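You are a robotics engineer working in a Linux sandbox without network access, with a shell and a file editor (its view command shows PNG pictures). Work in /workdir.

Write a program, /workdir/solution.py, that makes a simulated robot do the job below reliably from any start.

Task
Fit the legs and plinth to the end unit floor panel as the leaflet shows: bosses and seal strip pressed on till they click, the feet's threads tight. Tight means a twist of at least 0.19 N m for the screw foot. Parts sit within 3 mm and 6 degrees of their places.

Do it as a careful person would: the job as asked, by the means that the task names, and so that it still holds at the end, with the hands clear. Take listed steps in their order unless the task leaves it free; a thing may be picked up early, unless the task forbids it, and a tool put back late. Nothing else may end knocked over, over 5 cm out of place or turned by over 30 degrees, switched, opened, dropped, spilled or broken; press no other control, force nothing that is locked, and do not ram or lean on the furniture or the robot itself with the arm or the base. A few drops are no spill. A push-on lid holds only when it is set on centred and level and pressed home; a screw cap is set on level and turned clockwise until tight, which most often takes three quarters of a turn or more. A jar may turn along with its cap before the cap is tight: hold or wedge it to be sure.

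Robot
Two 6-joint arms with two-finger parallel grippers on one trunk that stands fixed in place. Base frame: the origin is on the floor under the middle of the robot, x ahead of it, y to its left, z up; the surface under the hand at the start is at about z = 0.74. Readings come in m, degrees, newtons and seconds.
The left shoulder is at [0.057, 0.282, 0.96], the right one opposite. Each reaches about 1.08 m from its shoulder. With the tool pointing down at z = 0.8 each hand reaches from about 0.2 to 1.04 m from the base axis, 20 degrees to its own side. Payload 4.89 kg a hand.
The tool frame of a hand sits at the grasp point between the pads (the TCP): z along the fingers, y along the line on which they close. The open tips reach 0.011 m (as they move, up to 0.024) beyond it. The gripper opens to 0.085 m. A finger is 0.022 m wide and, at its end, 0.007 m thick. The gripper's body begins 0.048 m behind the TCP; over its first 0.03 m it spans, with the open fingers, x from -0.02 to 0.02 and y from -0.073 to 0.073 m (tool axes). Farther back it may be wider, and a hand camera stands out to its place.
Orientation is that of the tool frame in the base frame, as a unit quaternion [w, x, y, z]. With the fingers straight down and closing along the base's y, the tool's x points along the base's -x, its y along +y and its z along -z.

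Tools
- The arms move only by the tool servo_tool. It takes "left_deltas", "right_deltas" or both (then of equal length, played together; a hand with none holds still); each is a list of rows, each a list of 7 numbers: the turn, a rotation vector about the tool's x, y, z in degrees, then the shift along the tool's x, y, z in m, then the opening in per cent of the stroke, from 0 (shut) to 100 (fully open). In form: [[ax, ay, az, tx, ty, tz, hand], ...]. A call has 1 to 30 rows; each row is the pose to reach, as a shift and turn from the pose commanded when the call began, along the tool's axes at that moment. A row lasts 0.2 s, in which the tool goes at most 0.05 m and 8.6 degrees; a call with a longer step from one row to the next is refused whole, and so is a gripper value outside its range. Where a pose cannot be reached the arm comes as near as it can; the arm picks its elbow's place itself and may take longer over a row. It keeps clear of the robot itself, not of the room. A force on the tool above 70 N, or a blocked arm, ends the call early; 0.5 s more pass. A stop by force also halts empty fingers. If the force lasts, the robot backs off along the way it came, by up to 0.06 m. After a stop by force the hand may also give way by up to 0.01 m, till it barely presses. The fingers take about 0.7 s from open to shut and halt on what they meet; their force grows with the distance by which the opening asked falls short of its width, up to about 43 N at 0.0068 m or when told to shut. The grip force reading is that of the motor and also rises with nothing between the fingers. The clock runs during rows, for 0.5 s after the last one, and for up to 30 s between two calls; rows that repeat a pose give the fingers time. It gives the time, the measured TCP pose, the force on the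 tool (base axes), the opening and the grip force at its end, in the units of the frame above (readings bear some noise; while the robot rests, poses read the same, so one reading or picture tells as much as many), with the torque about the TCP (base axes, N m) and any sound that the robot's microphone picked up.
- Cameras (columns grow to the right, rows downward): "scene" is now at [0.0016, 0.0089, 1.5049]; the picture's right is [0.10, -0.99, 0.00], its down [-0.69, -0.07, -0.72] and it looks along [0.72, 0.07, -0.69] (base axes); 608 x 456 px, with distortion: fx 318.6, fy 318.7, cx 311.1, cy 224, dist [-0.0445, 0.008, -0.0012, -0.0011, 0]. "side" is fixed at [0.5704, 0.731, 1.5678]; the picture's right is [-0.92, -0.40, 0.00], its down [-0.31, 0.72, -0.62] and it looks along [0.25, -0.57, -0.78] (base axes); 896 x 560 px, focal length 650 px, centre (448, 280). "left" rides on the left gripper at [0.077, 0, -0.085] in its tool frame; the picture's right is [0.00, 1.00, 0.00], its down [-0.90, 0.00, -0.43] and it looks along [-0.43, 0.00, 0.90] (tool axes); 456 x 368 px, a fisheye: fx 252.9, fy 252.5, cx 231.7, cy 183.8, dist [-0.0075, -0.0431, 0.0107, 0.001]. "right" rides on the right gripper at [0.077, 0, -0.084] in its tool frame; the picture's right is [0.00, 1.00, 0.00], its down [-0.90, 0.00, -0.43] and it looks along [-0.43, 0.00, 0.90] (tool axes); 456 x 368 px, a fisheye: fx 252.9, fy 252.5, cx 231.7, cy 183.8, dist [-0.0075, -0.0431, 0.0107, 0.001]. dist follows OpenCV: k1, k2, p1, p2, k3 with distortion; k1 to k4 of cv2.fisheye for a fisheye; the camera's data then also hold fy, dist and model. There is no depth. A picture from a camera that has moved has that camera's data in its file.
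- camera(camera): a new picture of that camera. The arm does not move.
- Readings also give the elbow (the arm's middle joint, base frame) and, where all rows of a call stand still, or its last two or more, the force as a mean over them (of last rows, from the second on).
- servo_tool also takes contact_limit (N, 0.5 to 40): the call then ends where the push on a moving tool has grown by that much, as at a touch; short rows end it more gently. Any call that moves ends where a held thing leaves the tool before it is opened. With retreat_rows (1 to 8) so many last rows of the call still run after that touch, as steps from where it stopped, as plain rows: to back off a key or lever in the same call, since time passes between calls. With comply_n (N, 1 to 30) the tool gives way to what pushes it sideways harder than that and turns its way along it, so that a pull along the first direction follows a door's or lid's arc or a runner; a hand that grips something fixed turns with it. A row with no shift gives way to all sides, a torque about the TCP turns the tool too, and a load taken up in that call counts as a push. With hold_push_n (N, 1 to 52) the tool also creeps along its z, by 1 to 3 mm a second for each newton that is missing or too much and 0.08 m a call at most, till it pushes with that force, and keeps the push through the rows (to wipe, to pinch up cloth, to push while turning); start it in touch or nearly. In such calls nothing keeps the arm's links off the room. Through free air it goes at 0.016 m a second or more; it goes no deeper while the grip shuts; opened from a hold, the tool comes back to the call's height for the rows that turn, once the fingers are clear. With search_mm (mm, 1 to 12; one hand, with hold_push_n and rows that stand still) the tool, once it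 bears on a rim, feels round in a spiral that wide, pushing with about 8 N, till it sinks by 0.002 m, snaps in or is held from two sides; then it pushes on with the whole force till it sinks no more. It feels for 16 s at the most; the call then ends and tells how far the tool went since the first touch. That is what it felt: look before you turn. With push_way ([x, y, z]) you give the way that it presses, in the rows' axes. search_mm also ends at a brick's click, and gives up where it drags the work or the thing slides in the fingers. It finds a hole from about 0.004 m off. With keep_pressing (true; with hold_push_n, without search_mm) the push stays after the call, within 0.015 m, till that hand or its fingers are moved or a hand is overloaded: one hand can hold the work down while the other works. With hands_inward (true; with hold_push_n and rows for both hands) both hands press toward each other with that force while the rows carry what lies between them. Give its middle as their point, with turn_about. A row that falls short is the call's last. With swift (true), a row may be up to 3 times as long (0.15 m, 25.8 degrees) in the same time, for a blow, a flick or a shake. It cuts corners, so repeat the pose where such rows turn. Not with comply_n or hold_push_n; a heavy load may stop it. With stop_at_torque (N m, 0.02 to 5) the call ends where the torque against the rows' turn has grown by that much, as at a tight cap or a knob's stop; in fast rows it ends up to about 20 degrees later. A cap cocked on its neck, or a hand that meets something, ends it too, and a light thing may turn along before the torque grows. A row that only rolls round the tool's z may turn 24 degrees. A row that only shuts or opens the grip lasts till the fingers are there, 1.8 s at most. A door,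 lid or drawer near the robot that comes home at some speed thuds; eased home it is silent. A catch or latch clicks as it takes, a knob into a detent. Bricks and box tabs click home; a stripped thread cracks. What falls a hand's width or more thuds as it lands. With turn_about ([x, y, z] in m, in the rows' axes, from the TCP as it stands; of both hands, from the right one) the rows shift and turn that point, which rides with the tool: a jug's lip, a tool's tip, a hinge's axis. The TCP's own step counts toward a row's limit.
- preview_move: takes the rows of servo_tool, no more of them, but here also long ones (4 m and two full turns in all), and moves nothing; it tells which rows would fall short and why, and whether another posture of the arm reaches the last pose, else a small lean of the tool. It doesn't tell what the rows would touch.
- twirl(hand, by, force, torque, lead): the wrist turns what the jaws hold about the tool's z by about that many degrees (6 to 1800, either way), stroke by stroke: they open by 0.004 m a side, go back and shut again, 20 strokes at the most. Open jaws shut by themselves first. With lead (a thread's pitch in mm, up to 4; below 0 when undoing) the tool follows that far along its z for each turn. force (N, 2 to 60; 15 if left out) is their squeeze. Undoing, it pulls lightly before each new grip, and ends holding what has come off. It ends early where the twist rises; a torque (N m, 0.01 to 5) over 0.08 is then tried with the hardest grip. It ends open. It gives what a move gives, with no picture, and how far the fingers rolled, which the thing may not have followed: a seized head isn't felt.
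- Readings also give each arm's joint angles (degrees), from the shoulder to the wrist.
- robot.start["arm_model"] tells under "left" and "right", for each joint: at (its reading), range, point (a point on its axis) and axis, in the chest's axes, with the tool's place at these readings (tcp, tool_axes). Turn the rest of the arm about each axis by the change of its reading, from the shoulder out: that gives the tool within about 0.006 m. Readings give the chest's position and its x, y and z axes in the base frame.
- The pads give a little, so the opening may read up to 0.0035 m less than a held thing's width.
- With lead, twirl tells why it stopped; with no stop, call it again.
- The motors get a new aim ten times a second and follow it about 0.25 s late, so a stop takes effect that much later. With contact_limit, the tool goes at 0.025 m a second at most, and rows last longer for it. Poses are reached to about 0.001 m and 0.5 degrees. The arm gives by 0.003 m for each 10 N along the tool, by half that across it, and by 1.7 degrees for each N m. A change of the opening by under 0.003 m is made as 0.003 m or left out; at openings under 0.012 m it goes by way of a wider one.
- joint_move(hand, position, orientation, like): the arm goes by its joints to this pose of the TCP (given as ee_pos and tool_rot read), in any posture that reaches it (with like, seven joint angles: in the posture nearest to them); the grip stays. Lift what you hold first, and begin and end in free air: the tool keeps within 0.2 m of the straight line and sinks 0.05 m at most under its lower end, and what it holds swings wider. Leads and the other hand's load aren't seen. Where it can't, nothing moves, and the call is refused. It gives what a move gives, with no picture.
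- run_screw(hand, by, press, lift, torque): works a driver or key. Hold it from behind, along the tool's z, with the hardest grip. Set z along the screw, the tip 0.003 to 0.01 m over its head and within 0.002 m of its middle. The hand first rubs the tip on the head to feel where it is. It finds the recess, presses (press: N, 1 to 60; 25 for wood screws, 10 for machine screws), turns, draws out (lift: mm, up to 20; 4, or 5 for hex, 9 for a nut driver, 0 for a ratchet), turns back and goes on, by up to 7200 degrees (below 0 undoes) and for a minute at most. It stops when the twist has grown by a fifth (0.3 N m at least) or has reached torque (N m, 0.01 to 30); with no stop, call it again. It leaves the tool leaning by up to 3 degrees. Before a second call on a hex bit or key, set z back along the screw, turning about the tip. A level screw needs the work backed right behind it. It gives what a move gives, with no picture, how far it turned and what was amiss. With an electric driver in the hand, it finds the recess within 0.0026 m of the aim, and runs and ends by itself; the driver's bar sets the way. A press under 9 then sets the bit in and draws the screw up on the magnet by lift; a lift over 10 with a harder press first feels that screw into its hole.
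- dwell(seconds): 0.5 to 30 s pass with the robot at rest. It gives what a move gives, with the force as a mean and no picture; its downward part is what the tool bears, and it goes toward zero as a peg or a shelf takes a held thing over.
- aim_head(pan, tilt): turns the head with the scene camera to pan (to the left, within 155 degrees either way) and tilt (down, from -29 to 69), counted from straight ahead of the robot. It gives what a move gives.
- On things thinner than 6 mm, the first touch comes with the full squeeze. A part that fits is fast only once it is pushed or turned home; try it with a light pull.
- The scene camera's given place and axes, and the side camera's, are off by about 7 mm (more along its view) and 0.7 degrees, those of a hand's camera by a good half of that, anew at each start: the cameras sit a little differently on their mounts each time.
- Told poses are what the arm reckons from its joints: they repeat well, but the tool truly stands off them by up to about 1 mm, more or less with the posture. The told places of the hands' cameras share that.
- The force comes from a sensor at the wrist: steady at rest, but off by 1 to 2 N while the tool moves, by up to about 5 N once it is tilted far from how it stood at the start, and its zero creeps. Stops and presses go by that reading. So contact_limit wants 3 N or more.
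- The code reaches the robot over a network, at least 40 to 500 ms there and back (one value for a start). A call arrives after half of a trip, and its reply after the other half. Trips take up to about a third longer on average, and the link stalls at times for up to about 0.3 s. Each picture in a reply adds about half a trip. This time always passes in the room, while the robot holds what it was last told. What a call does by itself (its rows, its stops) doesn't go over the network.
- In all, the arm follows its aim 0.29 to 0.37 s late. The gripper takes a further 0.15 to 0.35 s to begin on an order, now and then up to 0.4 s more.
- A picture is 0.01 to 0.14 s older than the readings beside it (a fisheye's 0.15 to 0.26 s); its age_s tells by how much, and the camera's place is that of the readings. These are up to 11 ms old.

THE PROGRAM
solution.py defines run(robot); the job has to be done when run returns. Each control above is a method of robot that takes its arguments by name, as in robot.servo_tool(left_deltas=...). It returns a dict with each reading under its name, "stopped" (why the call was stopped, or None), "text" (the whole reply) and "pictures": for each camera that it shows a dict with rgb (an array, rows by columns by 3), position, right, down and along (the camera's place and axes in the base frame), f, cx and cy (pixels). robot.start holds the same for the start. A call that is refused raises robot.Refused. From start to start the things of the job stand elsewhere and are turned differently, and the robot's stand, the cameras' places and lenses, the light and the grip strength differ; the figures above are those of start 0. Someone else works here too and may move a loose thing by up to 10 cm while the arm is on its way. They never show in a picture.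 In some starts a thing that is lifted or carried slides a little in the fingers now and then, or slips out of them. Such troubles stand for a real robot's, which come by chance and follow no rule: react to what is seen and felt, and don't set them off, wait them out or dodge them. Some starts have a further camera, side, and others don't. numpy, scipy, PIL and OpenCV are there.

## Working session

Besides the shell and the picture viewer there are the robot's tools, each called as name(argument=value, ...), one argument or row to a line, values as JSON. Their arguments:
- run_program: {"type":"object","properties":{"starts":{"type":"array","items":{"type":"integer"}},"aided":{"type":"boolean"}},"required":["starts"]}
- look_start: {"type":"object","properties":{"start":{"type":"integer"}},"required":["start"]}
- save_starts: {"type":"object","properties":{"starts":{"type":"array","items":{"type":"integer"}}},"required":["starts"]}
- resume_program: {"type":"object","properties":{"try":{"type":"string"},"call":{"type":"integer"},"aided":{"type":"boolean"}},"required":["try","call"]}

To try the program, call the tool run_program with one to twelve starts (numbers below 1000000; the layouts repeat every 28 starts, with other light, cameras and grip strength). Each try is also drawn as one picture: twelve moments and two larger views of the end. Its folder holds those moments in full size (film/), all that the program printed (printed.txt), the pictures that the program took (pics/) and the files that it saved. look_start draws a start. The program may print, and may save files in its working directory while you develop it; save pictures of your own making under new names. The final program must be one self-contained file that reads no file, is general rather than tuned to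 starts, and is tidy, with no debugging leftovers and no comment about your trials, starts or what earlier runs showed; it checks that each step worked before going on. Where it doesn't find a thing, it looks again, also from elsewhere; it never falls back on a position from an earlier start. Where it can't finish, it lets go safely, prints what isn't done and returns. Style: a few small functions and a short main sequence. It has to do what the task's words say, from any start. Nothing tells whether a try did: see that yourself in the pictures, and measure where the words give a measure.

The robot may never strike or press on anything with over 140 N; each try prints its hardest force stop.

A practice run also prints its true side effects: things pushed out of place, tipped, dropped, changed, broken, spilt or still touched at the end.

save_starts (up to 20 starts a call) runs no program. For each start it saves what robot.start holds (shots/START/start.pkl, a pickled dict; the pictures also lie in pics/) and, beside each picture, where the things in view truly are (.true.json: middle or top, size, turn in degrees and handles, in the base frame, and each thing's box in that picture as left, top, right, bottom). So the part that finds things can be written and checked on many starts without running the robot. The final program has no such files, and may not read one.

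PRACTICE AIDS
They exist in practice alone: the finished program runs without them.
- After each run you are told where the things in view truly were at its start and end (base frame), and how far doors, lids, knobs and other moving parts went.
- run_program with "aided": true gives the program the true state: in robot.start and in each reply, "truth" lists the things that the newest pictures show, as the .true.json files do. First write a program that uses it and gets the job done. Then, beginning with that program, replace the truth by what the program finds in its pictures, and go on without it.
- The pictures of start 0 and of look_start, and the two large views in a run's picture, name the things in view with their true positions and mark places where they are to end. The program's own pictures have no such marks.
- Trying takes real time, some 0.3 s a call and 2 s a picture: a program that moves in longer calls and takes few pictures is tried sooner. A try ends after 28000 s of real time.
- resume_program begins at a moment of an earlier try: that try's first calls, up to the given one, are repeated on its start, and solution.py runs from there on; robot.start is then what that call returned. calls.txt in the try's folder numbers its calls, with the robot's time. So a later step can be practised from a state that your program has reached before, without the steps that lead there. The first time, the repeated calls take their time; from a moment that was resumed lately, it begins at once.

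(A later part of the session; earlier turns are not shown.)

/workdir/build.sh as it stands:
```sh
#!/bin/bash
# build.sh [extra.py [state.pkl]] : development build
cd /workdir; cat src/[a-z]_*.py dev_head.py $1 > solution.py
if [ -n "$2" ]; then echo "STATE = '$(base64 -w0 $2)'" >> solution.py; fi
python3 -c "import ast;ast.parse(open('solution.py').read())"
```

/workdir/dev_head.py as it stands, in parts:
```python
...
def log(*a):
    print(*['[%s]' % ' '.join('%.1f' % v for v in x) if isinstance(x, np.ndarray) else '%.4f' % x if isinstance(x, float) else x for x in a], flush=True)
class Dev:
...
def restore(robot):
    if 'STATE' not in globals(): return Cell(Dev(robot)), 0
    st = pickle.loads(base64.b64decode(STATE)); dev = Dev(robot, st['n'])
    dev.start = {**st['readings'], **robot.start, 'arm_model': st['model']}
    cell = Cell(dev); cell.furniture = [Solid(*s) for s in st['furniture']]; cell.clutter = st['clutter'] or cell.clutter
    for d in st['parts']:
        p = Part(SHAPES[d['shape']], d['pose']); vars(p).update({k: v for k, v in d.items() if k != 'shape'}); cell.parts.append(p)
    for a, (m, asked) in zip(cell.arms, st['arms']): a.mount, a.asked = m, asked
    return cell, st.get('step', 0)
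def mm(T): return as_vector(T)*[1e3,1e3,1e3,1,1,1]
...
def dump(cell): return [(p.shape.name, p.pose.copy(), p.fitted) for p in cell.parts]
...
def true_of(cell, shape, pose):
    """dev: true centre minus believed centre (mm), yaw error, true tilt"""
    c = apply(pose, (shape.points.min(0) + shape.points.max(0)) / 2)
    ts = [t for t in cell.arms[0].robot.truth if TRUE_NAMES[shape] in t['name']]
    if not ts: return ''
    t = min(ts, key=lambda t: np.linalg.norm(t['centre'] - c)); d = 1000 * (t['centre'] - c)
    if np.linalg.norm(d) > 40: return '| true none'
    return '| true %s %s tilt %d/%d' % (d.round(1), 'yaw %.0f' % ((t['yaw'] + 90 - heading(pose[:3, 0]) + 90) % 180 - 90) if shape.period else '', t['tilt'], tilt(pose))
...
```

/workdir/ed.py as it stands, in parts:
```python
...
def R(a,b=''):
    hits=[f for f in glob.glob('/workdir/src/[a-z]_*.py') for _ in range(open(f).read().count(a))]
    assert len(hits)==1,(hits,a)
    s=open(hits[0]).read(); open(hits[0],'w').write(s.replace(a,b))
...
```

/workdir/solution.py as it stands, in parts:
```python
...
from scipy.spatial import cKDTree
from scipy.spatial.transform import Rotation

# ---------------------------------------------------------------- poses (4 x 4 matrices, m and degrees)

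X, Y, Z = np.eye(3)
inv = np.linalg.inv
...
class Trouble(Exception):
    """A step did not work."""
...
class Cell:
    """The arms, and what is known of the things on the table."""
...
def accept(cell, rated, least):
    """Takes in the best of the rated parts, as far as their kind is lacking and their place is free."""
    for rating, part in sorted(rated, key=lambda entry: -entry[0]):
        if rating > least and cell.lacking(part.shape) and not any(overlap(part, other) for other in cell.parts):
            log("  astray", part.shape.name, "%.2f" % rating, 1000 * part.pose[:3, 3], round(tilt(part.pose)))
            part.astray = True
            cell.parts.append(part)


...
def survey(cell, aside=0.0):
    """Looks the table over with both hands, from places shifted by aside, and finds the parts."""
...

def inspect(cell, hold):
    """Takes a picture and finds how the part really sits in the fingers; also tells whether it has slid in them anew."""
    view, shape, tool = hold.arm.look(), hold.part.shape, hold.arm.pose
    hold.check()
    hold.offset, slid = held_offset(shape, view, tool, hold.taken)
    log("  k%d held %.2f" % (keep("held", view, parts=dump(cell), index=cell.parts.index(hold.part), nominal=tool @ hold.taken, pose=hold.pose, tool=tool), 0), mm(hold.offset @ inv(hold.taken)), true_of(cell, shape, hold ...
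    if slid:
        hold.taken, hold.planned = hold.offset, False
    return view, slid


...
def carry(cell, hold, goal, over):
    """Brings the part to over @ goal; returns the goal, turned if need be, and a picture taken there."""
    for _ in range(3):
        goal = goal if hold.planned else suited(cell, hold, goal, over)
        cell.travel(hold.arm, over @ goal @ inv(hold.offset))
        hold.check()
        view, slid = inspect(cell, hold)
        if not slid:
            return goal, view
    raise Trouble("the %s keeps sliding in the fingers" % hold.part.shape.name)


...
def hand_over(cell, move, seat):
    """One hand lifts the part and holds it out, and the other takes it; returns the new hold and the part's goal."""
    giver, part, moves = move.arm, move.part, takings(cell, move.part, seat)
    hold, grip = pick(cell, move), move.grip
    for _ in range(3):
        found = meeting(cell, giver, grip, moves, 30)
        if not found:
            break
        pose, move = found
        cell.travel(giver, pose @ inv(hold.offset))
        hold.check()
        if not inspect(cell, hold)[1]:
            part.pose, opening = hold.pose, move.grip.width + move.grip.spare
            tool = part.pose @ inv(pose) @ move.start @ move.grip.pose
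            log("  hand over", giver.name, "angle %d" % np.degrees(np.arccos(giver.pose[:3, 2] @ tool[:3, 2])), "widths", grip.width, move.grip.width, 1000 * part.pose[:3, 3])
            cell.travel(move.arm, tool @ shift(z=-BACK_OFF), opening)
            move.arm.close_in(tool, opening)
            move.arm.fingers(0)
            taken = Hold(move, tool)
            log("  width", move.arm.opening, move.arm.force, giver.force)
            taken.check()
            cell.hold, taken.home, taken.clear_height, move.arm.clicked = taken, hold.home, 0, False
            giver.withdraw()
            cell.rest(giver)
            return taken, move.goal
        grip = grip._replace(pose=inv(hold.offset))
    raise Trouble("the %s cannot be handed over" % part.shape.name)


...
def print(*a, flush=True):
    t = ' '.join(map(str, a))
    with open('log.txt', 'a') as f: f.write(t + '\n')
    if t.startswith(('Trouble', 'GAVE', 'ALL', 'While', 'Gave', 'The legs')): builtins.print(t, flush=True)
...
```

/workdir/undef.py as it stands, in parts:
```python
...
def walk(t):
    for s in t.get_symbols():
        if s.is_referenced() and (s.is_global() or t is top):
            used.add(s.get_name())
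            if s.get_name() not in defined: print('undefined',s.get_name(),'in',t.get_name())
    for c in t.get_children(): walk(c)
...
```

```bash
cd /workdir; cat src/k_feet.py src/l_main.py; cat undef.py; cat show.sh
```

```text
# ---------------------------------------------------------------- screwing the feet in

PITCH, THREAD = 0.003, 0.009
FIRM, TIGHT = 0.5, 0.3  # N m: the twist that a foot is turned to, and the least that will do if the fingers slip
DISC, DISC_OPEN, SHAFT, SHAFT_OPEN = 0.0554, 0.067, 0.0326, 0.0415
NOTCH = 8


def sweep(arm, foot, room, enough=40):
    """The longest run of tool poses, clockwise by NOTCH degrees, through which the arm can turn a foot."""
    best = []
    for grip in pinches(DISC, 0.032, 0.0415, (0, -15, -30, -45, -55)):
        poses = [foot @ turn(Z, -way) @ grip.pose for way in range(0, 360, NOTCH)]
        free = [min(arm.slack(S) for S in (T, shift(z=THREAD) @ T @ shift(z=-BACK_OFF))) > 0.002
                and arm.clearance(T, DISC_OPEN, room) > 0.002 for T in poses]
        for ok, run in itertools.groupby(zip(free * 2, poses * 2), lambda pair: pair[0]):
            best = max(best, [T for _, T in run][:len(poses)] if ok else [], key=len)
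        if len(best) >= enough:
            break
    return best


def tube_holds(cell, tube):
    """The arms and tool poses that can hold a tube from the side, all unlike, those with the most room first."""
    room, found, seen = cell.room(tube), [], list(tube.misses)
    leans = -75, -67, -60, -52, -45, 45, 52, 60, 70
    for arm, lean, height, way in itertools.product(cell.arms, leans, (0.06, 0.075, 0.09), range(0, 360, 4)):
        T = tube.pose @ turn(Z, way) @ shift(z=height) @ DOWN @ turn(Y, lean) @ shift(z=-0.0135)
        gap = slack = min(arm.slack(T), arm.slack(T @ shift(z=-BACK_OFF)))
        for back in (0, 0.025, BACK_OFF):
            if gap > 0.002:
                gap = min(gap, arm.clearance(T @ shift(z=-back), SHAFT_OPEN, room))
        if gap > 0.002:
            found.append((min(gap, 0.015) + 0.03 * min(slack, 0.06) - 1e-5 * lean + 0.01 * height, arm, T))
    for _, arm, T in sorted(found, key=lambda entry: -entry[0]):
        if all(np.abs(as_vector(inv(S) @ T) / ([0.01] * 3 + [6] * 3)).max() > 1 for S in seen):
            seen.append(T)
            yield arm, T


def two_hands(cell, tube, foot):
    """The arm that holds the tube, its pose, and the poses through which the other arm turns the foot."""
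    best = None, None, []
    for arm, T in itertools.islice(tube_holds(cell, tube), 80):
        holding = [solid._replace(half=solid.half + 0.006) for solid in arm.solids(T, SHAFT_OPEN)]
        poses = sweep(cell.other(arm), foot.pose, Room(cell.furniture + cell.others(foot) + holding, cell.clutter), 6)
        if len(poses) > len(best[2]):
            best = arm, T, poses[max(0, len(poses) // 2 - 3):][:6]
        if len(poses) >= 3:
            break
    if len(best[2]) < 2:
        raise Trouble("the hands cannot both get at a leg")
    log("  holder", best[0].name, "lean %d heading %d gap %.1f" % (180 - tilt(best[1]), heading(best[1][:3, 2]), 1000 * best[0].clearance(best[1], SHAFT_OPEN, cell.room(tube))), "turner lean %d n %d" % (180 - tilt(best[2][0]), len(best[2])))
    return best


def reach_leg(cell, arm, tool, opening):
    """Brings the fingers round a leg; returns by how much a look on the way corrected the leg's place."""
    before = cell.panel.pose
    cell.travel(arm, tool @ shift(z=-BACK_OFF), opening)
    sight_assembly(cell, [arm.look()])
    change = cell.panel.pose @ inv(before)
    arm.close_in(change @ tool, opening)
    return change


def squeeze(arm, width):
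    arm.fingers(0)
    if abs(arm.opening - width) > 0.004:
        raise Trouble("the leg is not in the fingers of the %s hand" % arm.name)


def hurried(arm, poses, way):
    """The poses of a stroke; an upright hand only rolls, and may do that in fewer rows."""
    if tilt(poses[0]) < 178:
        return poses[1:]
    angles = np.linspace(0, way * NOTCH * (len(poses) - 1), len(poses) // 3 + 3)
    return [arm.pose @ turn(Z, angle) for angle in angles[1:]]


def leg_part(cell, shape, seat):
    spot = (cell.panel.pose @ seat)[:2, 3]
    return min((part for part in cell.all(shape) if part.fitted), key=lambda part: np.linalg.norm(part.pose[:2, 3] - spot))


def run_down(cell, seat):
    """Turns a foot down its thread with one hand; a push keeps the tube from turning along until the thread ends."""
    foot, end = leg_part(cell, FOOT, seat), shift(z=-THREAD) @ seat
    arm, poses = max(((arm, sweep(arm, cell.panel.pose @ end, cell.room(foot))) for arm in cell.arms), key=lambda pair: len(pair[1]))
    log("  run down", arm.name, len(poses), "lean %d" % (180 - tilt(poses[0])) if poses else "")
    if len(poses) < 4:
        raise Trouble("no hand can turn a foot")
    left = (inv(cell.panel.pose @ end) @ foot.pose)[2, 3]
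    cell.rest(cell.other(arm))
    change = reach_leg(cell, arm, shift(z=left) @ poses[0], DISC_OPEN)
    notches = int((left / PITCH + 0.25) * 360 / NOTCH)
    while notches > 0:
        stroke = [change @ shift(z=left) @ T for T in poses[:notches + 1]]
        arm.play(stroke[:1])
        squeeze(arm, DISC)
        arm.press(22, hurried(arm, stroke, 1))
        arm.press(1, [arm.pose] * 3)
        log("    left %.1f sank %.1f" % (1000 * left, 1000 * (stroke[0] - arm.pose)[2, 3]), arm.force)
        arm.fingers(DISC_OPEN)
        notches -= len(stroke) - 1
        left = max(0, left - PITCH * (len(stroke) - 1) * NOTCH / 360)
        foot.pose = cell.panel.pose @ shift(z=left) @ end
        if notches > 0:
            arm.play(hurried(arm, stroke[::-1], -1))
    arm.withdraw()


def wring(holder, turner, axis, degrees):
    """Turns a foot in small steps until both hands feel it firm; returns the twist after each step."""
    squeeze(turner, DISC)
    start, zeros = turner.pose, (turner.twist(axis), holder.twist(axis))
    twists, angle = [0], 0
    while angle < degrees and twists[-1] < FIRM:
        angle = min(degrees, angle + (2 if twists[-1] > 0.12 else 4))
        turner.play([shift(*axis) @ turn(Z, -angle) @ shift(*-axis) @ start] * 2)
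        twists.append(min(turner.twist(axis) - zeros[0], zeros[1] - holder.twist(axis)))
        log("      %d %.2f %.2f" % (angle, turner.twist(axis) - zeros[0], zeros[1] - holder.twist(axis)), turner.force)
    turner.fingers(DISC_OPEN)
    return twists[1:]


def tighten(cell, seat):
    """One hand holds the tube while the other turns the foot tight."""
    tube, foot = leg_part(cell, TUBE, seat), leg_part(cell, FOOT, seat)
    holder, hold, poses = two_hands(cell, tube, foot)
    turner = cell.other(holder)
    tube.misses.append(hold)
    cell.rest(turner)
    change = reach_leg(cell, holder, hold, SHAFT_OPEN)
    squeeze(holder, SHAFT)
    change = reach_leg(cell, turner, change @ poses[0], DISC_OPEN) @ change
    for stroke in range(15):
        twists = wring(holder, turner, foot.pose[:3, 3], NOTCH * (len(poses) - 1))
        log("    wrung", true_leg(cell, turner, foot))
        if twists[-1] >= FIRM or stroke > 0 and np.median(twists) >= TIGHT:
            break
        turner.line(change @ poses[0])
    else:
        raise Trouble("a foot does not come tight")
    turner.withdraw()
    cell.rest(turner)
    holder.withdraw()


# ---------------------------------------------------------------- the job

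def clear_hands(cell):
    """Puts back what a hand still holds, and draws both hands out."""
    hold = cell.hold
    if hold and hold.firm and not hold.part.fitted:
        cell.other(hold.arm).withdraw()
        cell.rest(cell.other(hold.arm))
        put_back(cell, hold)
    if cell.hold:
        hold.part.astray, cell.hold = hold.part.shape is not BOARD, None
    for arm in sorted(cell.arms, key=lambda arm: -arm.pose[2, 3]):
        arm.withdraw()


def attempt(cell, step, *arguments):
    """Does a step. If it fails, the hands are cleared, the table is looked over anew, and it is tried again."""
    for aside in (None, 0.02, -0.02, 0, 0.04):
        try:
            if aside is not None:
                clear_hands(cell)
                survey(cell, aside)
            return step(cell, *arguments)
        except Trouble as trouble:
            print("Trouble:", trouble)
            last = trouble
    raise last


def find_kit(cell):
    for aside in (0, 0.03):
        if not cell.complete:
            survey(cell, aside)
    if not cell.all(BOARD):
        raise Trouble("the plinth board was not found")


def steps():
    """The job in the leaflet's order: what is done, by which function, and with what."""
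    yield "find the parts", find_kit
    for shape in ORDER:
        if shape is TUBE:
            yield from (("lay the %s ready" % late.name, lay_ready, late) for late in (STRIP, GRILLE))
        for number, seat in enumerate(seats(shape), 1):
            name = shape.name + (" %d" % number if KIT[shape] > 1 else "")
            yield "fit " + name, fit_part, shape, seat
            if shape is FOOT:
                yield "screw in " + name, run_down, seat
                yield "tighten " + name, tighten, seat
    yield "centre the plinth", centre_board


def run(robot):
    cell, todo = Cell(robot), list(steps())
    try:
        while todo:
            attempt(cell, *todo[0][1:])
            todo.pop(0)
        print("The legs and the plinth are fitted.")
    except Trouble as trouble:
        print("Gave up, as %s. Not done: %s." % (trouble, ", ".join(step[0] for step in todo)))
    try:
        clear_hands(cell)
        for arm in cell.arms:
            cell.rest(arm)
    except Trouble as trouble:
        print("While clearing the hands:", trouble)
import ast,builtins,sys,symtable
src=open('solution.py').read(); top=symtable.symtable(src,'s','exec')
defined={s.get_name() for s in top.get_symbols() if s.is_assigned() or s.is_imported() or s.is_namespace()}|set(dir(builtins))|{'KEPT','STATE'}
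used=set()
def walk(t):
    for s in t.get_symbols():
        if s.is_referenced() and (s.is_global() or t is top):
            used.add(s.get_name())
            if s.get_name() not in defined: print('undefined',s.get_name(),'in',t.get_name())
    for c in t.get_children(): walk(c)
walk(top)
print('unused:',sorted(defined-used-set(dir(builtins))))
#!/bin/bash
grep -v "still there\|found True \[\]\|found False \[\]\|^  File\|^    [a-z_.]*(\|^    [a-z]* = \|^    ~\|^  width\|^   aim \[-\?0.0 -\?0.0" $(ls runs/$1/log.txt runs/$1/printed.txt 2>/dev/null | head -1) | sed 's/  */ /g; s/np.float64//g; s/-0\.0\([] ]\)/0\1/g; s/\([[ ]\)0\.0\([] ]\)/\10\2/g; s/\([[ ]\)0\.0\([] ]\)/\10\2/g' | cut -c1-${2:-170}
```

```bash
cd /workdir; cat > final.py <<'EOF'
import glob, re, ast, sys
src = ''.join(open(f).read() for f in sorted(glob.glob('src/[a-z]_*.py')))
lines = [l for l in src.split('\n') if not re.match(r'\s*log\(', l)]
src = '\n'.join(lines)
src = re.sub(r'\n+(# -{60,})', r'\n\n\n\1', src)
src = src.replace('import Rotation\n\n\n#', 'import Rotation\n\n#').rstrip('\n') + '\n'
tree = ast.parse(src)
for f in ast.walk(tree):
    if isinstance(f, ast.FunctionDef):
        stored = {n.id for n in ast.walk(f) if isinstance(n, ast.Name) and isinstance(n.ctx, ast.Store)} | {a.arg for a in f.args.args}
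        loaded = {n.id for n in ast.walk(f) if isinstance(n, ast.Name) and isinstance(n.ctx, ast.Load)}
        if stored - loaded - {'_', 'self'}: print('unused in', f.name, stored - loaded - {'_', 'self'})
open(sys.argv[1] if len(sys.argv) > 1 else 'solution.py', 'w').write(src)
print(len(src.split('\n')), 'lines; longest', max(map(len, src.split('\n'))))
EOF
python3 final.py; python3 undef.py; ls runs | tail -5; rm -rf src_v9; cp -r src src_v9
./build.sh main4.py; echo "NODROP = 'leg boss, leg tube, seal strip, peg ring'" >> solution.py; python3 undef.py
```

```text
unused in search_astray {'rating'}
unused in inspect {'cell'}
1971 lines; longest 136
unused: ['KEPT', 'STATE', 'run']
032_start128
032_start130
032_start131
033_start116
033_start121
unused: ['NODROP', 'os', 'run', 'time', 'truth']
```

run_program(
  starts=[144,149],
  aided=true,
)

```text
start 144: the program ran to its end; ended at 1139 s after 528 calls; force stops 0; side effects: none; picture: runs/034_start144/film.png
truly, at the start (base frame, m): end unit floor panel middle [0.8, 0.15, 0.749], turned -90.0 degrees; leg tube middle [0.86, 0.53, 0.805], turned -79.0 degrees; leg tube middle [0.684, 0.383, 0.805], turned -90.0 degrees; leg tube middle [0.74, 0.532, 0.805], turned 51.0 degrees; leg tube middle [0.631, 0.442, 0.805], turned -109.0 degrees; plinth peg ring middle [0.674, -0.039, 0.755], turned -95.0 degrees; plinth peg ring middle [0.728, -0.149, 0.755], turned 34.0 degrees; notched plinth board middle [0.975, 0.05, 0.816], turned -90.0 degrees; plinth vent grille middle [0.978, 0.272, 0.765], turned 87.0 degrees; leg boss middle [0.854, 0.467, 0.768], turned -90.0 degrees; screw foot middle [0.862, -0.05, 0.761], turned 163.0 degrees; leg boss middle [0.763, 0.38, 0.768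], turned 24.0 degrees; screw foot middle [0.811, -0.261, 0.761], turned 18.0 degrees; leg boss middle [0.936, 0.467, 0.768], turned -90.0 degrees; screw foot middle [0.964, -0.235, 0.761], turned 129.0 degrees; leg boss middle [0.936, 0.383, 0.768], turned -90.0 degrees
truly, at the end (base frame, m): end unit floor panel middle [0.799, 0.15, 0.749], turned -90.0 degrees; leg tube middle [0.738, 0.044, 0.828], turned 178.0 degrees; leg tube middle [0.832, 0.254, 0.828], turned -100.0 degrees; leg tube middle [0.737, 0.254, 0.828], turned -36.0 degrees; leg tube middle [0.832, 0.045, 0.828], turned -139.0 degrees; plinth peg ring middle [0.845, 0.046, 0.806], turned -89.0 degrees; plinth peg ring middle [0.845, 0.255, 0.806], turned -90.0 degrees; notched plinth board middle [0.882, 0.151, 0.828], turned -90.0 degrees; plinth vent grille middle [1.002, 0.314, 0.751], turned 90.0 degrees; leg boss middle [0.738, 0.045, 0.769], turned -141.0 degrees; screw foot middle [0.862, -0.05, 0.761], turned 163.0 degrees; leg boss middle [0.737, 0.255, 0.769], turned -29.0 degrees; screw foot middle [0.811, -0.261, 0.761], turned 18.0 degrees; leg boss middle [0.832, 0.255, 0.769], turned -79.0 degrees; screw foot middle [0.964, -0.235, 0.761], turned 129.0 degrees; leg boss middle [0.833, 0.045, 0.769], turned -86.0 degrees
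Trouble: the vent grille is not in the fingers
Trouble: the vent grille is not where it was
Trouble: the vent grille is not where it was
Trouble: the vent grille is not where it was
Trouble: no vent grille was found that a hand can bring to its place
GAVE UP no vent grille was found that a hand can bring to its place

start 149: the program ran to its end; ended at 1026 s after 459 calls; force stops 0; side effects: none; picture: runs/034_start149/film.png
truly, at the start (base frame, m): end unit floor panel middle [0.805, 0.065, 0.749], turned -97.0 degrees; leg tube middle [0.71, 0.422, 0.805], turned -165.0 degrees; leg tube middle [0.684, 0.283, 0.805], turned -90.0 degrees; leg tube middle [0.764, 0.42, 0.805], turned 99.0 degrees; leg tube middle [0.605, 0.336, 0.805], turned 98.0 degrees; plinth peg ring middle [0.634, -0.199, 0.755], turned -35.0 degrees; plinth peg ring middle [0.664, -0.29, 0.755], turned 169.0 degrees; notched plinth board middle [0.975, -0.05, 0.816], turned -90.0 degrees; plinth vent grille middle [0.958, 0.179, 0.765], turned -98.0 degrees; leg boss middle [0.854, 0.367, 0.768], turned -90.0 degrees; screw foot middle [0.771, -0.183, 0.761], turned -154.0 degrees; leg boss middle [0.854, 0.283, 0.768], turned -90.0 degrees; screw foot middle [0.756, -0.338, 0.761], turned 45.0 degrees; leg boss middle [0.936, 0.367, 0.768], turned -90.0 degrees; screw foot middle [0.863, -0.163, 0.761], turned 75.0 degrees; leg boss middle [0.936, 0.283, 0.768], turned -90.0 degrees
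truly, at the end (base frame, m): end unit floor panel middle [0.804, 0.066, 0.749], turned -97.0 degrees; leg tube middle [0.73, -0.031, 0.828], turned 90.0 degrees; leg tube middle [0.824, -0.042, 0.828], turned -109.0 degrees; leg tube middle [0.756, 0.178, 0.828], turned 152.0 degrees; leg tube middle [0.85, 0.165, 0.828], turned 85.0 degrees; plinth peg ring middle [0.862, 0.164, 0.806], turned -98.0 degrees; plinth peg ring middle [0.836, -0.044, 0.806], turned -97.0 degrees; notched plinth board middle [0.885, 0.056, 0.828], turned -97.0 degrees; plinth vent grille middle [1.003, 0.337, 0.751], turned -90.0 degrees; leg boss middle [0.73, -0.031, 0.769], turned -135.0 degrees; screw foot middle [0.771, -0.183, 0.761], turned -154.0 degrees; leg boss middle [0.824, -0.043, 0.769], turned -123.0 degrees; screw foot middle [0.756, -0.338, 0.761], turned 45.0 degrees; leg boss middle [0.851, 0.165, 0.769], turned -107.0 degrees; screw foot middle [0.863, -0.163, 0.761], turned 75.0 degrees; leg boss middle [0.756, 0.177, 0.769], turned -85.0 degrees
Trouble: the vent grille is not in the fingers
Trouble: the left arm met something on its way in
Trouble: no vent grille was found that a hand can bring to its place
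Trouble: no vent grille was found that a hand can bring to its place
Trouble: no vent grille was found that a hand can bring to its place
GAVE UP no vent grille was found that a hand can bring to its place
```

```bash
cd /workdir; for r in 034_start144 034_start149; do ./show.sh $r 200 | sed -n '/DROP/,$p' | head -90; echo; done
```

```text
DROP vent grille from [978.1 283.7 826.1] row 2 7
Trouble: the vent grille is not in the fingers
 lies vent grille 0.68 0.69 [998.4 315.3 759.9] 0 1
 lies vent grille 0.50 0.52 [1041.8 61.8 751.9] 90 79
 lies vent grille 0.50 0.49 [1030.8 -73.5 765.8] 0 2
 astray vent grille 0.68 [998.4 315.3 740.0] 0
 check vent grille | true [ 3.6 -1.3 -14. ] yaw 0 tilt 90/0
k52 reach vent grille left cost 3.2 lean 31 score 0.51 moved [-0.5 3.0 0 0 0 -0.6] at [997.9 318.3 740.1] | true [ 4.1 -4.3 -14.1] yaw 1 tilt 90/0
Trouble: the vent grille is not where it was
 lies vent grille 0.69 0.68 [997.2 314.8 766.8] 0 4
 lies vent grille 0.63 0.56 [720.6 178.0 749.5] 90 89
 lies vent grille 0.46 0.47 [994.0 -255.9 764.4] 90 79
 astray vent grille 0.69 [997.2 314.8 747.0] 0
 check vent grille | true [ 4.8 -0.8 -21. ] yaw 0 tilt 90/0
k53 reach vent grille left cost 4.9 lean 10 score 0.50 moved [0.1 1.5 0 0 0 0.6] at [997.3 316.3 747.0] | true [ 4.7 -2.3 -21. ] yaw -1 tilt 90/0
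Trouble: the vent grille is not where it was
 lies vent grille 0.65 0.70 [989.3 315.0 762.7] 0 2
 lies vent grille 0.71 0.78 [720.8 186.8 748.7] 90 90
 lies vent grille 0.43 0.42 [983.1 -262.8 764.6] 90 82
 astray vent grille 0.70 [990.1 315.0 740.5] 2
 check vent grille | true [ 12.8 -1. -14.5] yaw 0 tilt 90/2
k54 reach vent grille left cost 4.1 lean 23 score 0.42 moved [-0.6 -2.5 -0.1 0 0 0.1] at [989.5 312.5 740.4] | true [ 13.4 1.6 -14.4] yaw -0 tilt 90/2
Trouble: the vent grille is not where it was
 lies vent grille 0.80 0.83 [998.2 314.9 753.7] 90 91
 lies vent grille 0.51 0.52 [1029.9 64.4 766.7] 0 5
 lies vent grille 0.58 0.51 [720.8 251.6 757.6] 90 73
 astray vent grille 0.80 [976.1 314.9 751.1] 90
 check vent grille | true [ 0.9 -0.9 -0.1] yaw 19 tilt 90/90
Trouble: no vent grille was found that a hand can bring to its place
GAVE UP no vent grille was found that a hand can bring to its place

DROP vent grille from [958.3 196.4 931.9] row 5 11
 #291 625s servo_tool {} heard: thud
Trouble: the vent grille is not in the fingers
 lies vent grille 0.64 0.65 [1001.3 337.2 764.4] 0 1
 lies vent grille 0.65 0.32 [774.6 -60.1 749.6] 90 76
 astray vent grille 0.64 [1001.3 337.2 740.0] 0
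 check vent grille | true [-6.3 0.8 -6. ] yaw -0 tilt 71/0
k48 reach vent grille left cost 9.7 lean 9 score 0.61 moved [5.4 0.1 0 0 0 -0.6] at [1006.7 337.4 740.0] | true [-11.7 0.6 -6. ] yaw 1 tilt 71/0
Trouble: the left arm met something on its way in
 lies vent grille 0.68 0.63 [1000.6 332.4 767.7] 90 79
 lies vent grille 0.68 0.68 [1006.1 336.0 752.3] 90 90
 lies vent grille 0.47 0.47 [1002.5 -306.3 760.3] 90 87
 astray vent grille 0.68 [1028.2 336.0 751.1] 90
 check vent grille | true [-0.2 1. -0.1] yaw 46 tilt 90/89
Trouble: no vent grille was found that a hand can bring to its place
 lies vent grille 0.71 0.66 [1006.1 336.2 752.3] 90 96
 lies vent grille 0.69 0.65 [1000.5 336.2 768.3] 90 83
 lies vent grille 0.49 0.50 [737.8 -68.1 770.5] 0 3
 astray vent grille 0.71 [1028.2 336.2 751.1] 90
 check vent grille | true [-0.2 0.8 -0.1] yaw -57 tilt 90/90
Trouble: no vent grille was found that a hand can bring to its place
 lies vent grille 0.72 0.73 [1006.5 335.9 751.8] 90 92
 lies vent grille 0.70 0.72 [1000.1 336.1 769.0] 90 86
 lies vent grille 0.41 0.36 [579.4 372.5 749.9] 90 79
 astray vent grille 0.72 [1028.7 335.7 751.1] 90
 check vent grille | true [-0.7 1.1 -0.1] yaw 8 tilt 90/90
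Trouble: no vent grille was found that a hand can bring to its place
GAVE UP no vent grille was found that a hand can bring to its place
```

View /workdir/runs/034_start144/film.png

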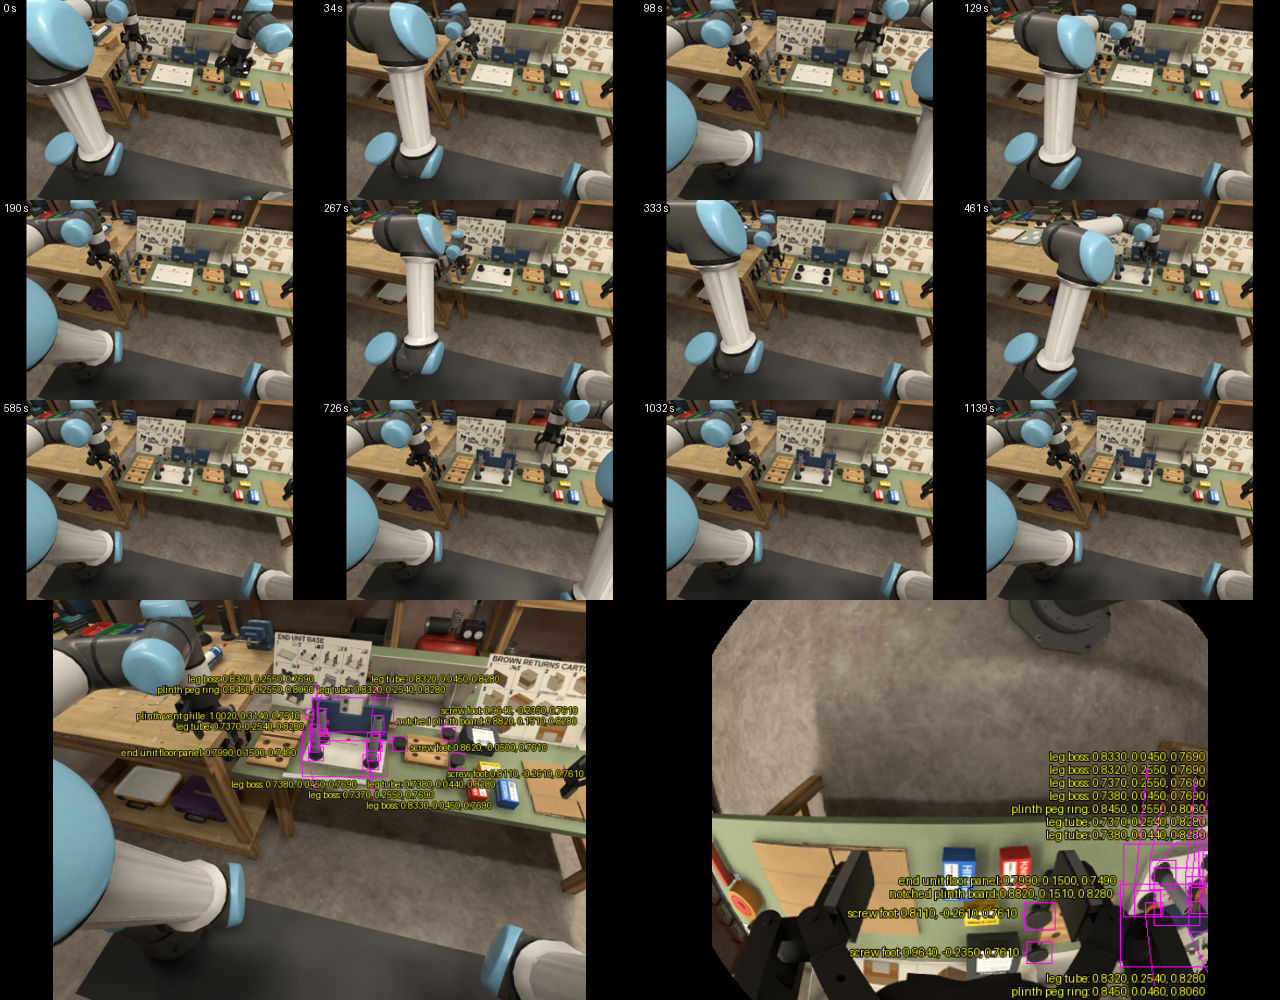

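```bash
cd /workdir; ls runs/034_start144 | head -20; ls runs/034_start144/pics | head -5; sed -n '100,112p' runs/034_start144/calls.txt | cut -c1-400; ls runs/034_start144/film; cat ed.py; nproc; free -g; df -h /workdir | tail -1
```

```text
calls.txt
film
film.png
k001_hover.pkl
k002_held.pkl
k003_assembly.pkl
k004_after.pkl
k005_hover.pkl
k006_held.pkl
k007_assembly.pkl
k008_after.pkl
k009_hover.pkl
k010_held.pkl
k011_assembly.pkl
k012_after.pkl
k013_hover.pkl
k014_held.pkl
k015_held.pkl
k016_assembly.pkl
k017_after.pkl
000_left.json
000_left.png
000_right.json
000_right.png
000_scene.json
100 227.6 s dwell
101 227.6 s camera
102 229.0 s servo_tool
103 231.4 s servo_tool
104 233.7 s servo_tool
105 235.2 s servo_tool
106 239.7 s servo_tool
107 240.8 s dwell
108 240.8 s camera
109 243.7 s servo_tool
110 244.6 s servo_tool
111 246.3 s servo_tool
112 248.6 s servo_tool
00_0s.png
01_34s.png
02_98s.png
03_129s.png
04_190s.png
05_267s.png
06_333s.png
07_461s.png
08_585s.png
09_726s.png
10_1032s.png
11_1139s.png
import glob
def R(a,b=''):
    hits=[f for f in glob.glob('/workdir/src/[a-z]_*.py') for _ in range(open(f).read().count(a))]
    assert len(hits)==1,(hits,a)
    s=open(hits[0]).read(); open(hits[0],'w').write(s.replace(a,b))
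def B(start,end,new):
    """replace from start marker up to (not including) end marker; end None = end of file"""
    hits=[f for f in glob.glob('/workdir/src/[a-z]_*.py') for _ in range(open(f).read().count(start))]
    assert len(hits)==1,(hits,start)
    s=open(hits[0]).read(); i=s.index(start); j=len(s) if end is None else s.index(end,i+1)
    open(hits[0],'w').write(s[:i]+new+s[j:])
2
               total        used        free      shared  buff/cache   available
Mem:               3           0           3           0           0           3
Swap:              0           0           0
/dev/vda        252G  5.0G   77G   7% /
```

```bash
cd /workdir; python3 - <<'EOF'
from ed import *
R('for rating, part in sorted(rated, key=lambda entry: -entry[0]):', 'for _, part in sorted(rated, key=lambda entry: -entry[0]):')
R('log("  astray", part.shape.name, "%.2f" % rating,', 'log("  astray", part.shape.name, "%.2f" % _,')
R('def inspect(cell, hold):', 'def inspect(hold):')
R('parts=dump(cell), index=cell.parts.index(hold.part), nominal=tool @ hold.taken, pose=hold.pose, tool=tool), 0), mm(hold.offset @ inv(hold.taken)), true_of(cell, shape, hold.pose)', 'parts=dump(CELL), index=CELL.parts.index(hold.part), nominal=tool @ hold.taken, pose=hold.pose, tool=tool), 0), mm(hold.offset @ inv(hold.taken)), true_of(CELL, shape, hold.pose)')
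R('view, slid = inspect(cell, hold)', 'view, slid = inspect(hold)')
R('if not inspect(cell, hold)[1]:', 'if not inspect(hold)[1]:')
R('''        raise Trouble("a foot does not come tight")
''', '''        raise Trouble("a foot does not come tight")
    print("A foot is tight at %.2f N m." % max(twists))
''')
s=open('dev_head.py').read()
s=s.replace("""    if 'STATE' not in globals(): return Cell(Dev(robot)), 0
""","""    global CELL
    if 'STATE' not in globals():
        CELL = Cell(Dev(robot)); return CELL, 0
""").replace("    cell = Cell(dev); cell.furniture","    cell = CELL = Cell(dev); cell.furniture")
s=s.replace("    return cell, st.get('step', 0)","    if globals().get('RESURVEY'): survey(cell)\n    return cell, st.get('step', 0)")
open('dev_head.py','w').write(s)
EOF
python3 final.py; python3 undef.py; grep -n "log(" solution.py
```

```text
1972 lines; longest 136
unused: ['KEPT', 'STATE', 'run']
273:        log = np.log(self.rgb + 4)
```

run_program(
  starts=[200,201],
)

```text
start 200: the program ran to its end; ended at 1938 s after 805 calls; force stops 0; side effects: none; picture: runs/035_start200/film.png
truly, at the start (base frame, m): end unit floor panel middle [0.8, 0.15, 0.749], turned -90.0 degrees; leg tube middle [0.86, 0.53, 0.805], turned -79.0 degrees; leg tube middle [0.684, 0.383, 0.805], turned -90.0 degrees; leg tube middle [0.74, 0.532, 0.805], turned 51.0 degrees; leg tube middle [0.631, 0.442, 0.805], turned -109.0 degrees; plinth peg ring middle [0.674, -0.039, 0.755], turned -95.0 degrees; plinth peg ring middle [0.728, -0.149, 0.755], turned 34.0 degrees; notched plinth board middle [0.975, 0.05, 0.816], turned -90.0 degrees; plinth vent grille middle [0.978, 0.272, 0.765], turned 87.0 degrees; leg boss middle [0.854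, 0.467, 0.768], turned -90.0 degrees; screw foot middle [0.862, -0.05, 0.761], turned 163.0 degrees; leg boss middle [0.763, 0.38, 0.768], turned 24.0 degrees; screw foot middle [0.811, -0.261, 0.761], turned 18.0 degrees; leg boss middle [0.936, 0.467, 0.768], turned -90.0 degrees; screw foot middle [0.964, -0.235, 0.761], turned 129.0 degrees; leg boss middle [0.936, 0.383, 0.768], turned -90.0 degrees
truly, at the end (base frame, m): end unit floor panel middle [0.799, 0.15, 0.749], turned -90.0 degrees; leg tube middle [0.738, 0.254, 0.828], turned 93.0 degrees; leg tube middle [0.833, 0.254, 0.828], turned 156.0 degrees; leg tube middle [0.738, 0.044, 0.828], turned -160.0 degrees; leg tube middle [0.833, 0.044, 0.828], turned 110.0 degrees; plinth peg ring middle [0.845, 0.255, 0.806], turned -89.0 degrees; plinth peg ring middle [0.846, 0.044, 0.806], turned -92.0 degrees; notched plinth board middle [0.882, 0.149, 0.828], turned -90.0 degrees; plinth vent grille middle [0.89, 0.149, 0.873], turned 90.0 degrees; leg boss middle [0.738, 0.045, 0.769], turned -150.0 degrees; screw foot middle [0.738, 0.254, 0.884], turned 58.0 degrees; leg boss middle [0.833, 0.045, 0.769], turned -27.0 degrees; screw foot middle [0.833, 0.044, 0.884], turned -78.0 degrees; leg boss middle [0.833, 0.255, 0.769], turned -102.0 degrees; screw foot middle [0.738, 0.044, 0.884], turned 108.0 degrees; leg boss middle [0.738, 0.255, 0.769], turned -135.0 degrees
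Trouble: the seal strip is not in the fingers
Trouble: the left arm was stopped: stopped in row 6 (left hand): the held thing left the tool; the commanded pose is now the measured one
A foot is tight at 0.60 N m.
A foot is tight at 0.64 N m.
A foot is tight at 0.57 N m.
A foot is tight at 0.57 N m.
The legs and the plinth are fitted.

start 201: the program ran to its end; ended at 1761 s after 724 calls; force stops 0; side effects: none; picture: runs/035_start201/film.png
truly, at the start (base frame, m): end unit floor panel middle [0.789, 0.008, 0.749], turned -92.0 degrees; leg tube middle [0.631, 0.326, 0.805], turned -128.0 degrees; leg tube middle [0.626, 0.26, 0.805], turned -39.0 degrees; leg tube middle [0.761, 0.378, 0.805], turned -16.0 degrees; leg tube middle [0.766, 0.233, 0.805], turned -90.0 degrees; plinth peg ring middle [0.684, -0.203, 0.755], turned 47.0 degrees; plinth peg ring middle [0.673, -0.314, 0.755], turned 119.0 degrees; notched plinth board middle [0.975, -0.1, 0.816], turned -90.0 degrees; plinth vent grille middle [0.98, 0.117, 0.765], turned -97.0 degrees; leg boss middle [0.854, 0.317, 0.768], turned -90.0 degrees; screw foot middle [0.781, -0.202, 0.761], turned 129.0 degrees; leg boss middle [0.854, 0.233, 0.768], turned -90.0 degrees; screw foot middle [0.824, -0.347, 0.761], turned -90.0 degrees; leg boss middle [0.936, 0.317, 0.768], turned -90.0 degrees; screw foot middle [0.889, -0.213, 0.761], turned 96.0 degrees; leg boss middle [0.936, 0.233, 0.768], turned -90.0 degrees
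truly, at the end (base frame, m): end unit floor panel middle [0.788, 0.008, 0.749], turned -92.0 degrees; leg tube middle [0.729, 0.115, 0.828], turned 109.0 degrees; leg tube middle [0.819, -0.098, 0.828], turned 179.0 degrees; leg tube middle [0.723, -0.095, 0.828], turned 115.0 degrees; leg tube middle [0.824, 0.113, 0.828], turned 141.0 degrees; plinth peg ring middle [0.831, -0.098, 0.806], turned -92.0 degrees; plinth peg ring middle [0.837, 0.111, 0.806], turned -94.0 degrees; notched plinth board middle [0.87, 0.005, 0.828], turned -92.0 degrees; plinth vent grille middle [0.878, 0.005, 0.873], turned -92.0 degrees; leg boss middle [0.824, 0.112, 0.769], turned -104.0 degrees; screw foot middle [0.824, 0.113, 0.884], turned 39.0 degrees; leg boss middle [0.729, 0.115, 0.769], turned -139.0 degrees; screw foot middle [0.819, -0.098, 0.884], turned 172.0 degrees; leg boss middle [0.818, -0.098, 0.769], turned -132.0 degrees; screw foot middle [0.723, -0.095, 0.884], turned 35.0 degrees; leg boss middle [0.723, -0.095, 0.769], turned -106.0 degrees
A foot is tight at 0.58 N m.
A foot is tight at 0.61 N m.
A foot is tight at 0.58 N m.
A foot is tight at 0.69 N m.
The legs and the plinth are fitted.
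```

View /workdir/runs/035_start200/film.png

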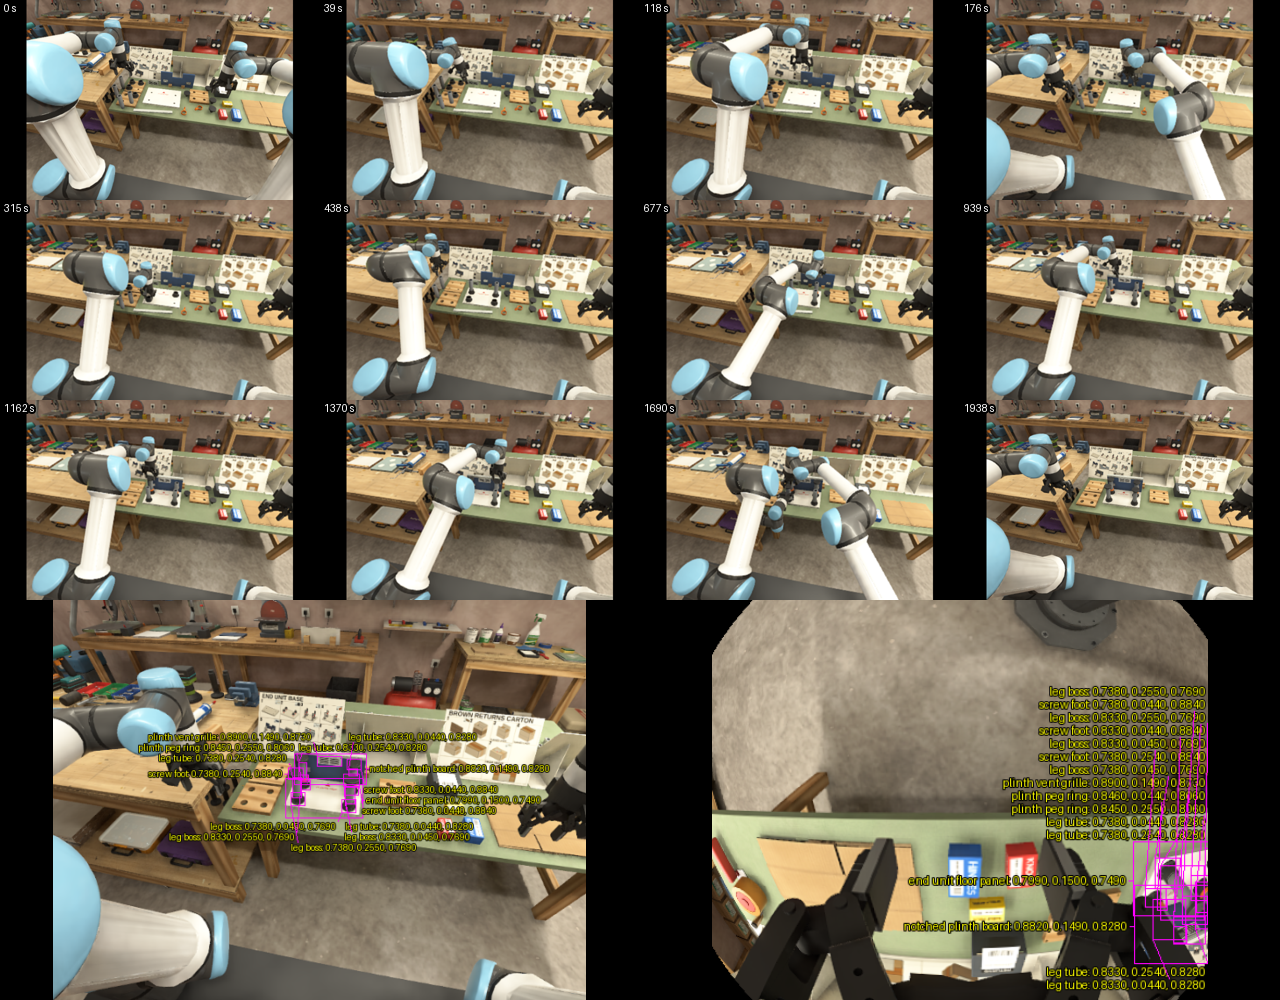

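```bash
cd /workdir; cp solution.py final_A.py; ls runs/035_start200 | head; ls runs/035_start200/pics | wc -l; ls runs/035_start200/pics | tail -8; cat runs/035_start200/pics/$(ls runs/035_start200/pics | tail -2 | head -1) | head -c 600
```

```text
calls.txt
film
film.png
pics
printed.txt
solution.py
242
832_left.json
832_left.png
840_right.json
840_right.png
862_left.json
862_left.png
865_left.json
865_left.png
{"position": [0.7611, 0.067, 1.0596], "right": [0.0006, 1.0, 0.0052], "down": [0.8822, -0.003, 0.4709], "along": [0.4709, 0.0043, -0.8822], "f": 252.9, "cx": 231.7, "cy": 183.8, "fy": 252.5, "dist": [-0.0075, -0.0431, 0.0107, 0.001], "model": "fisheye", "age_s": 0.186}
```

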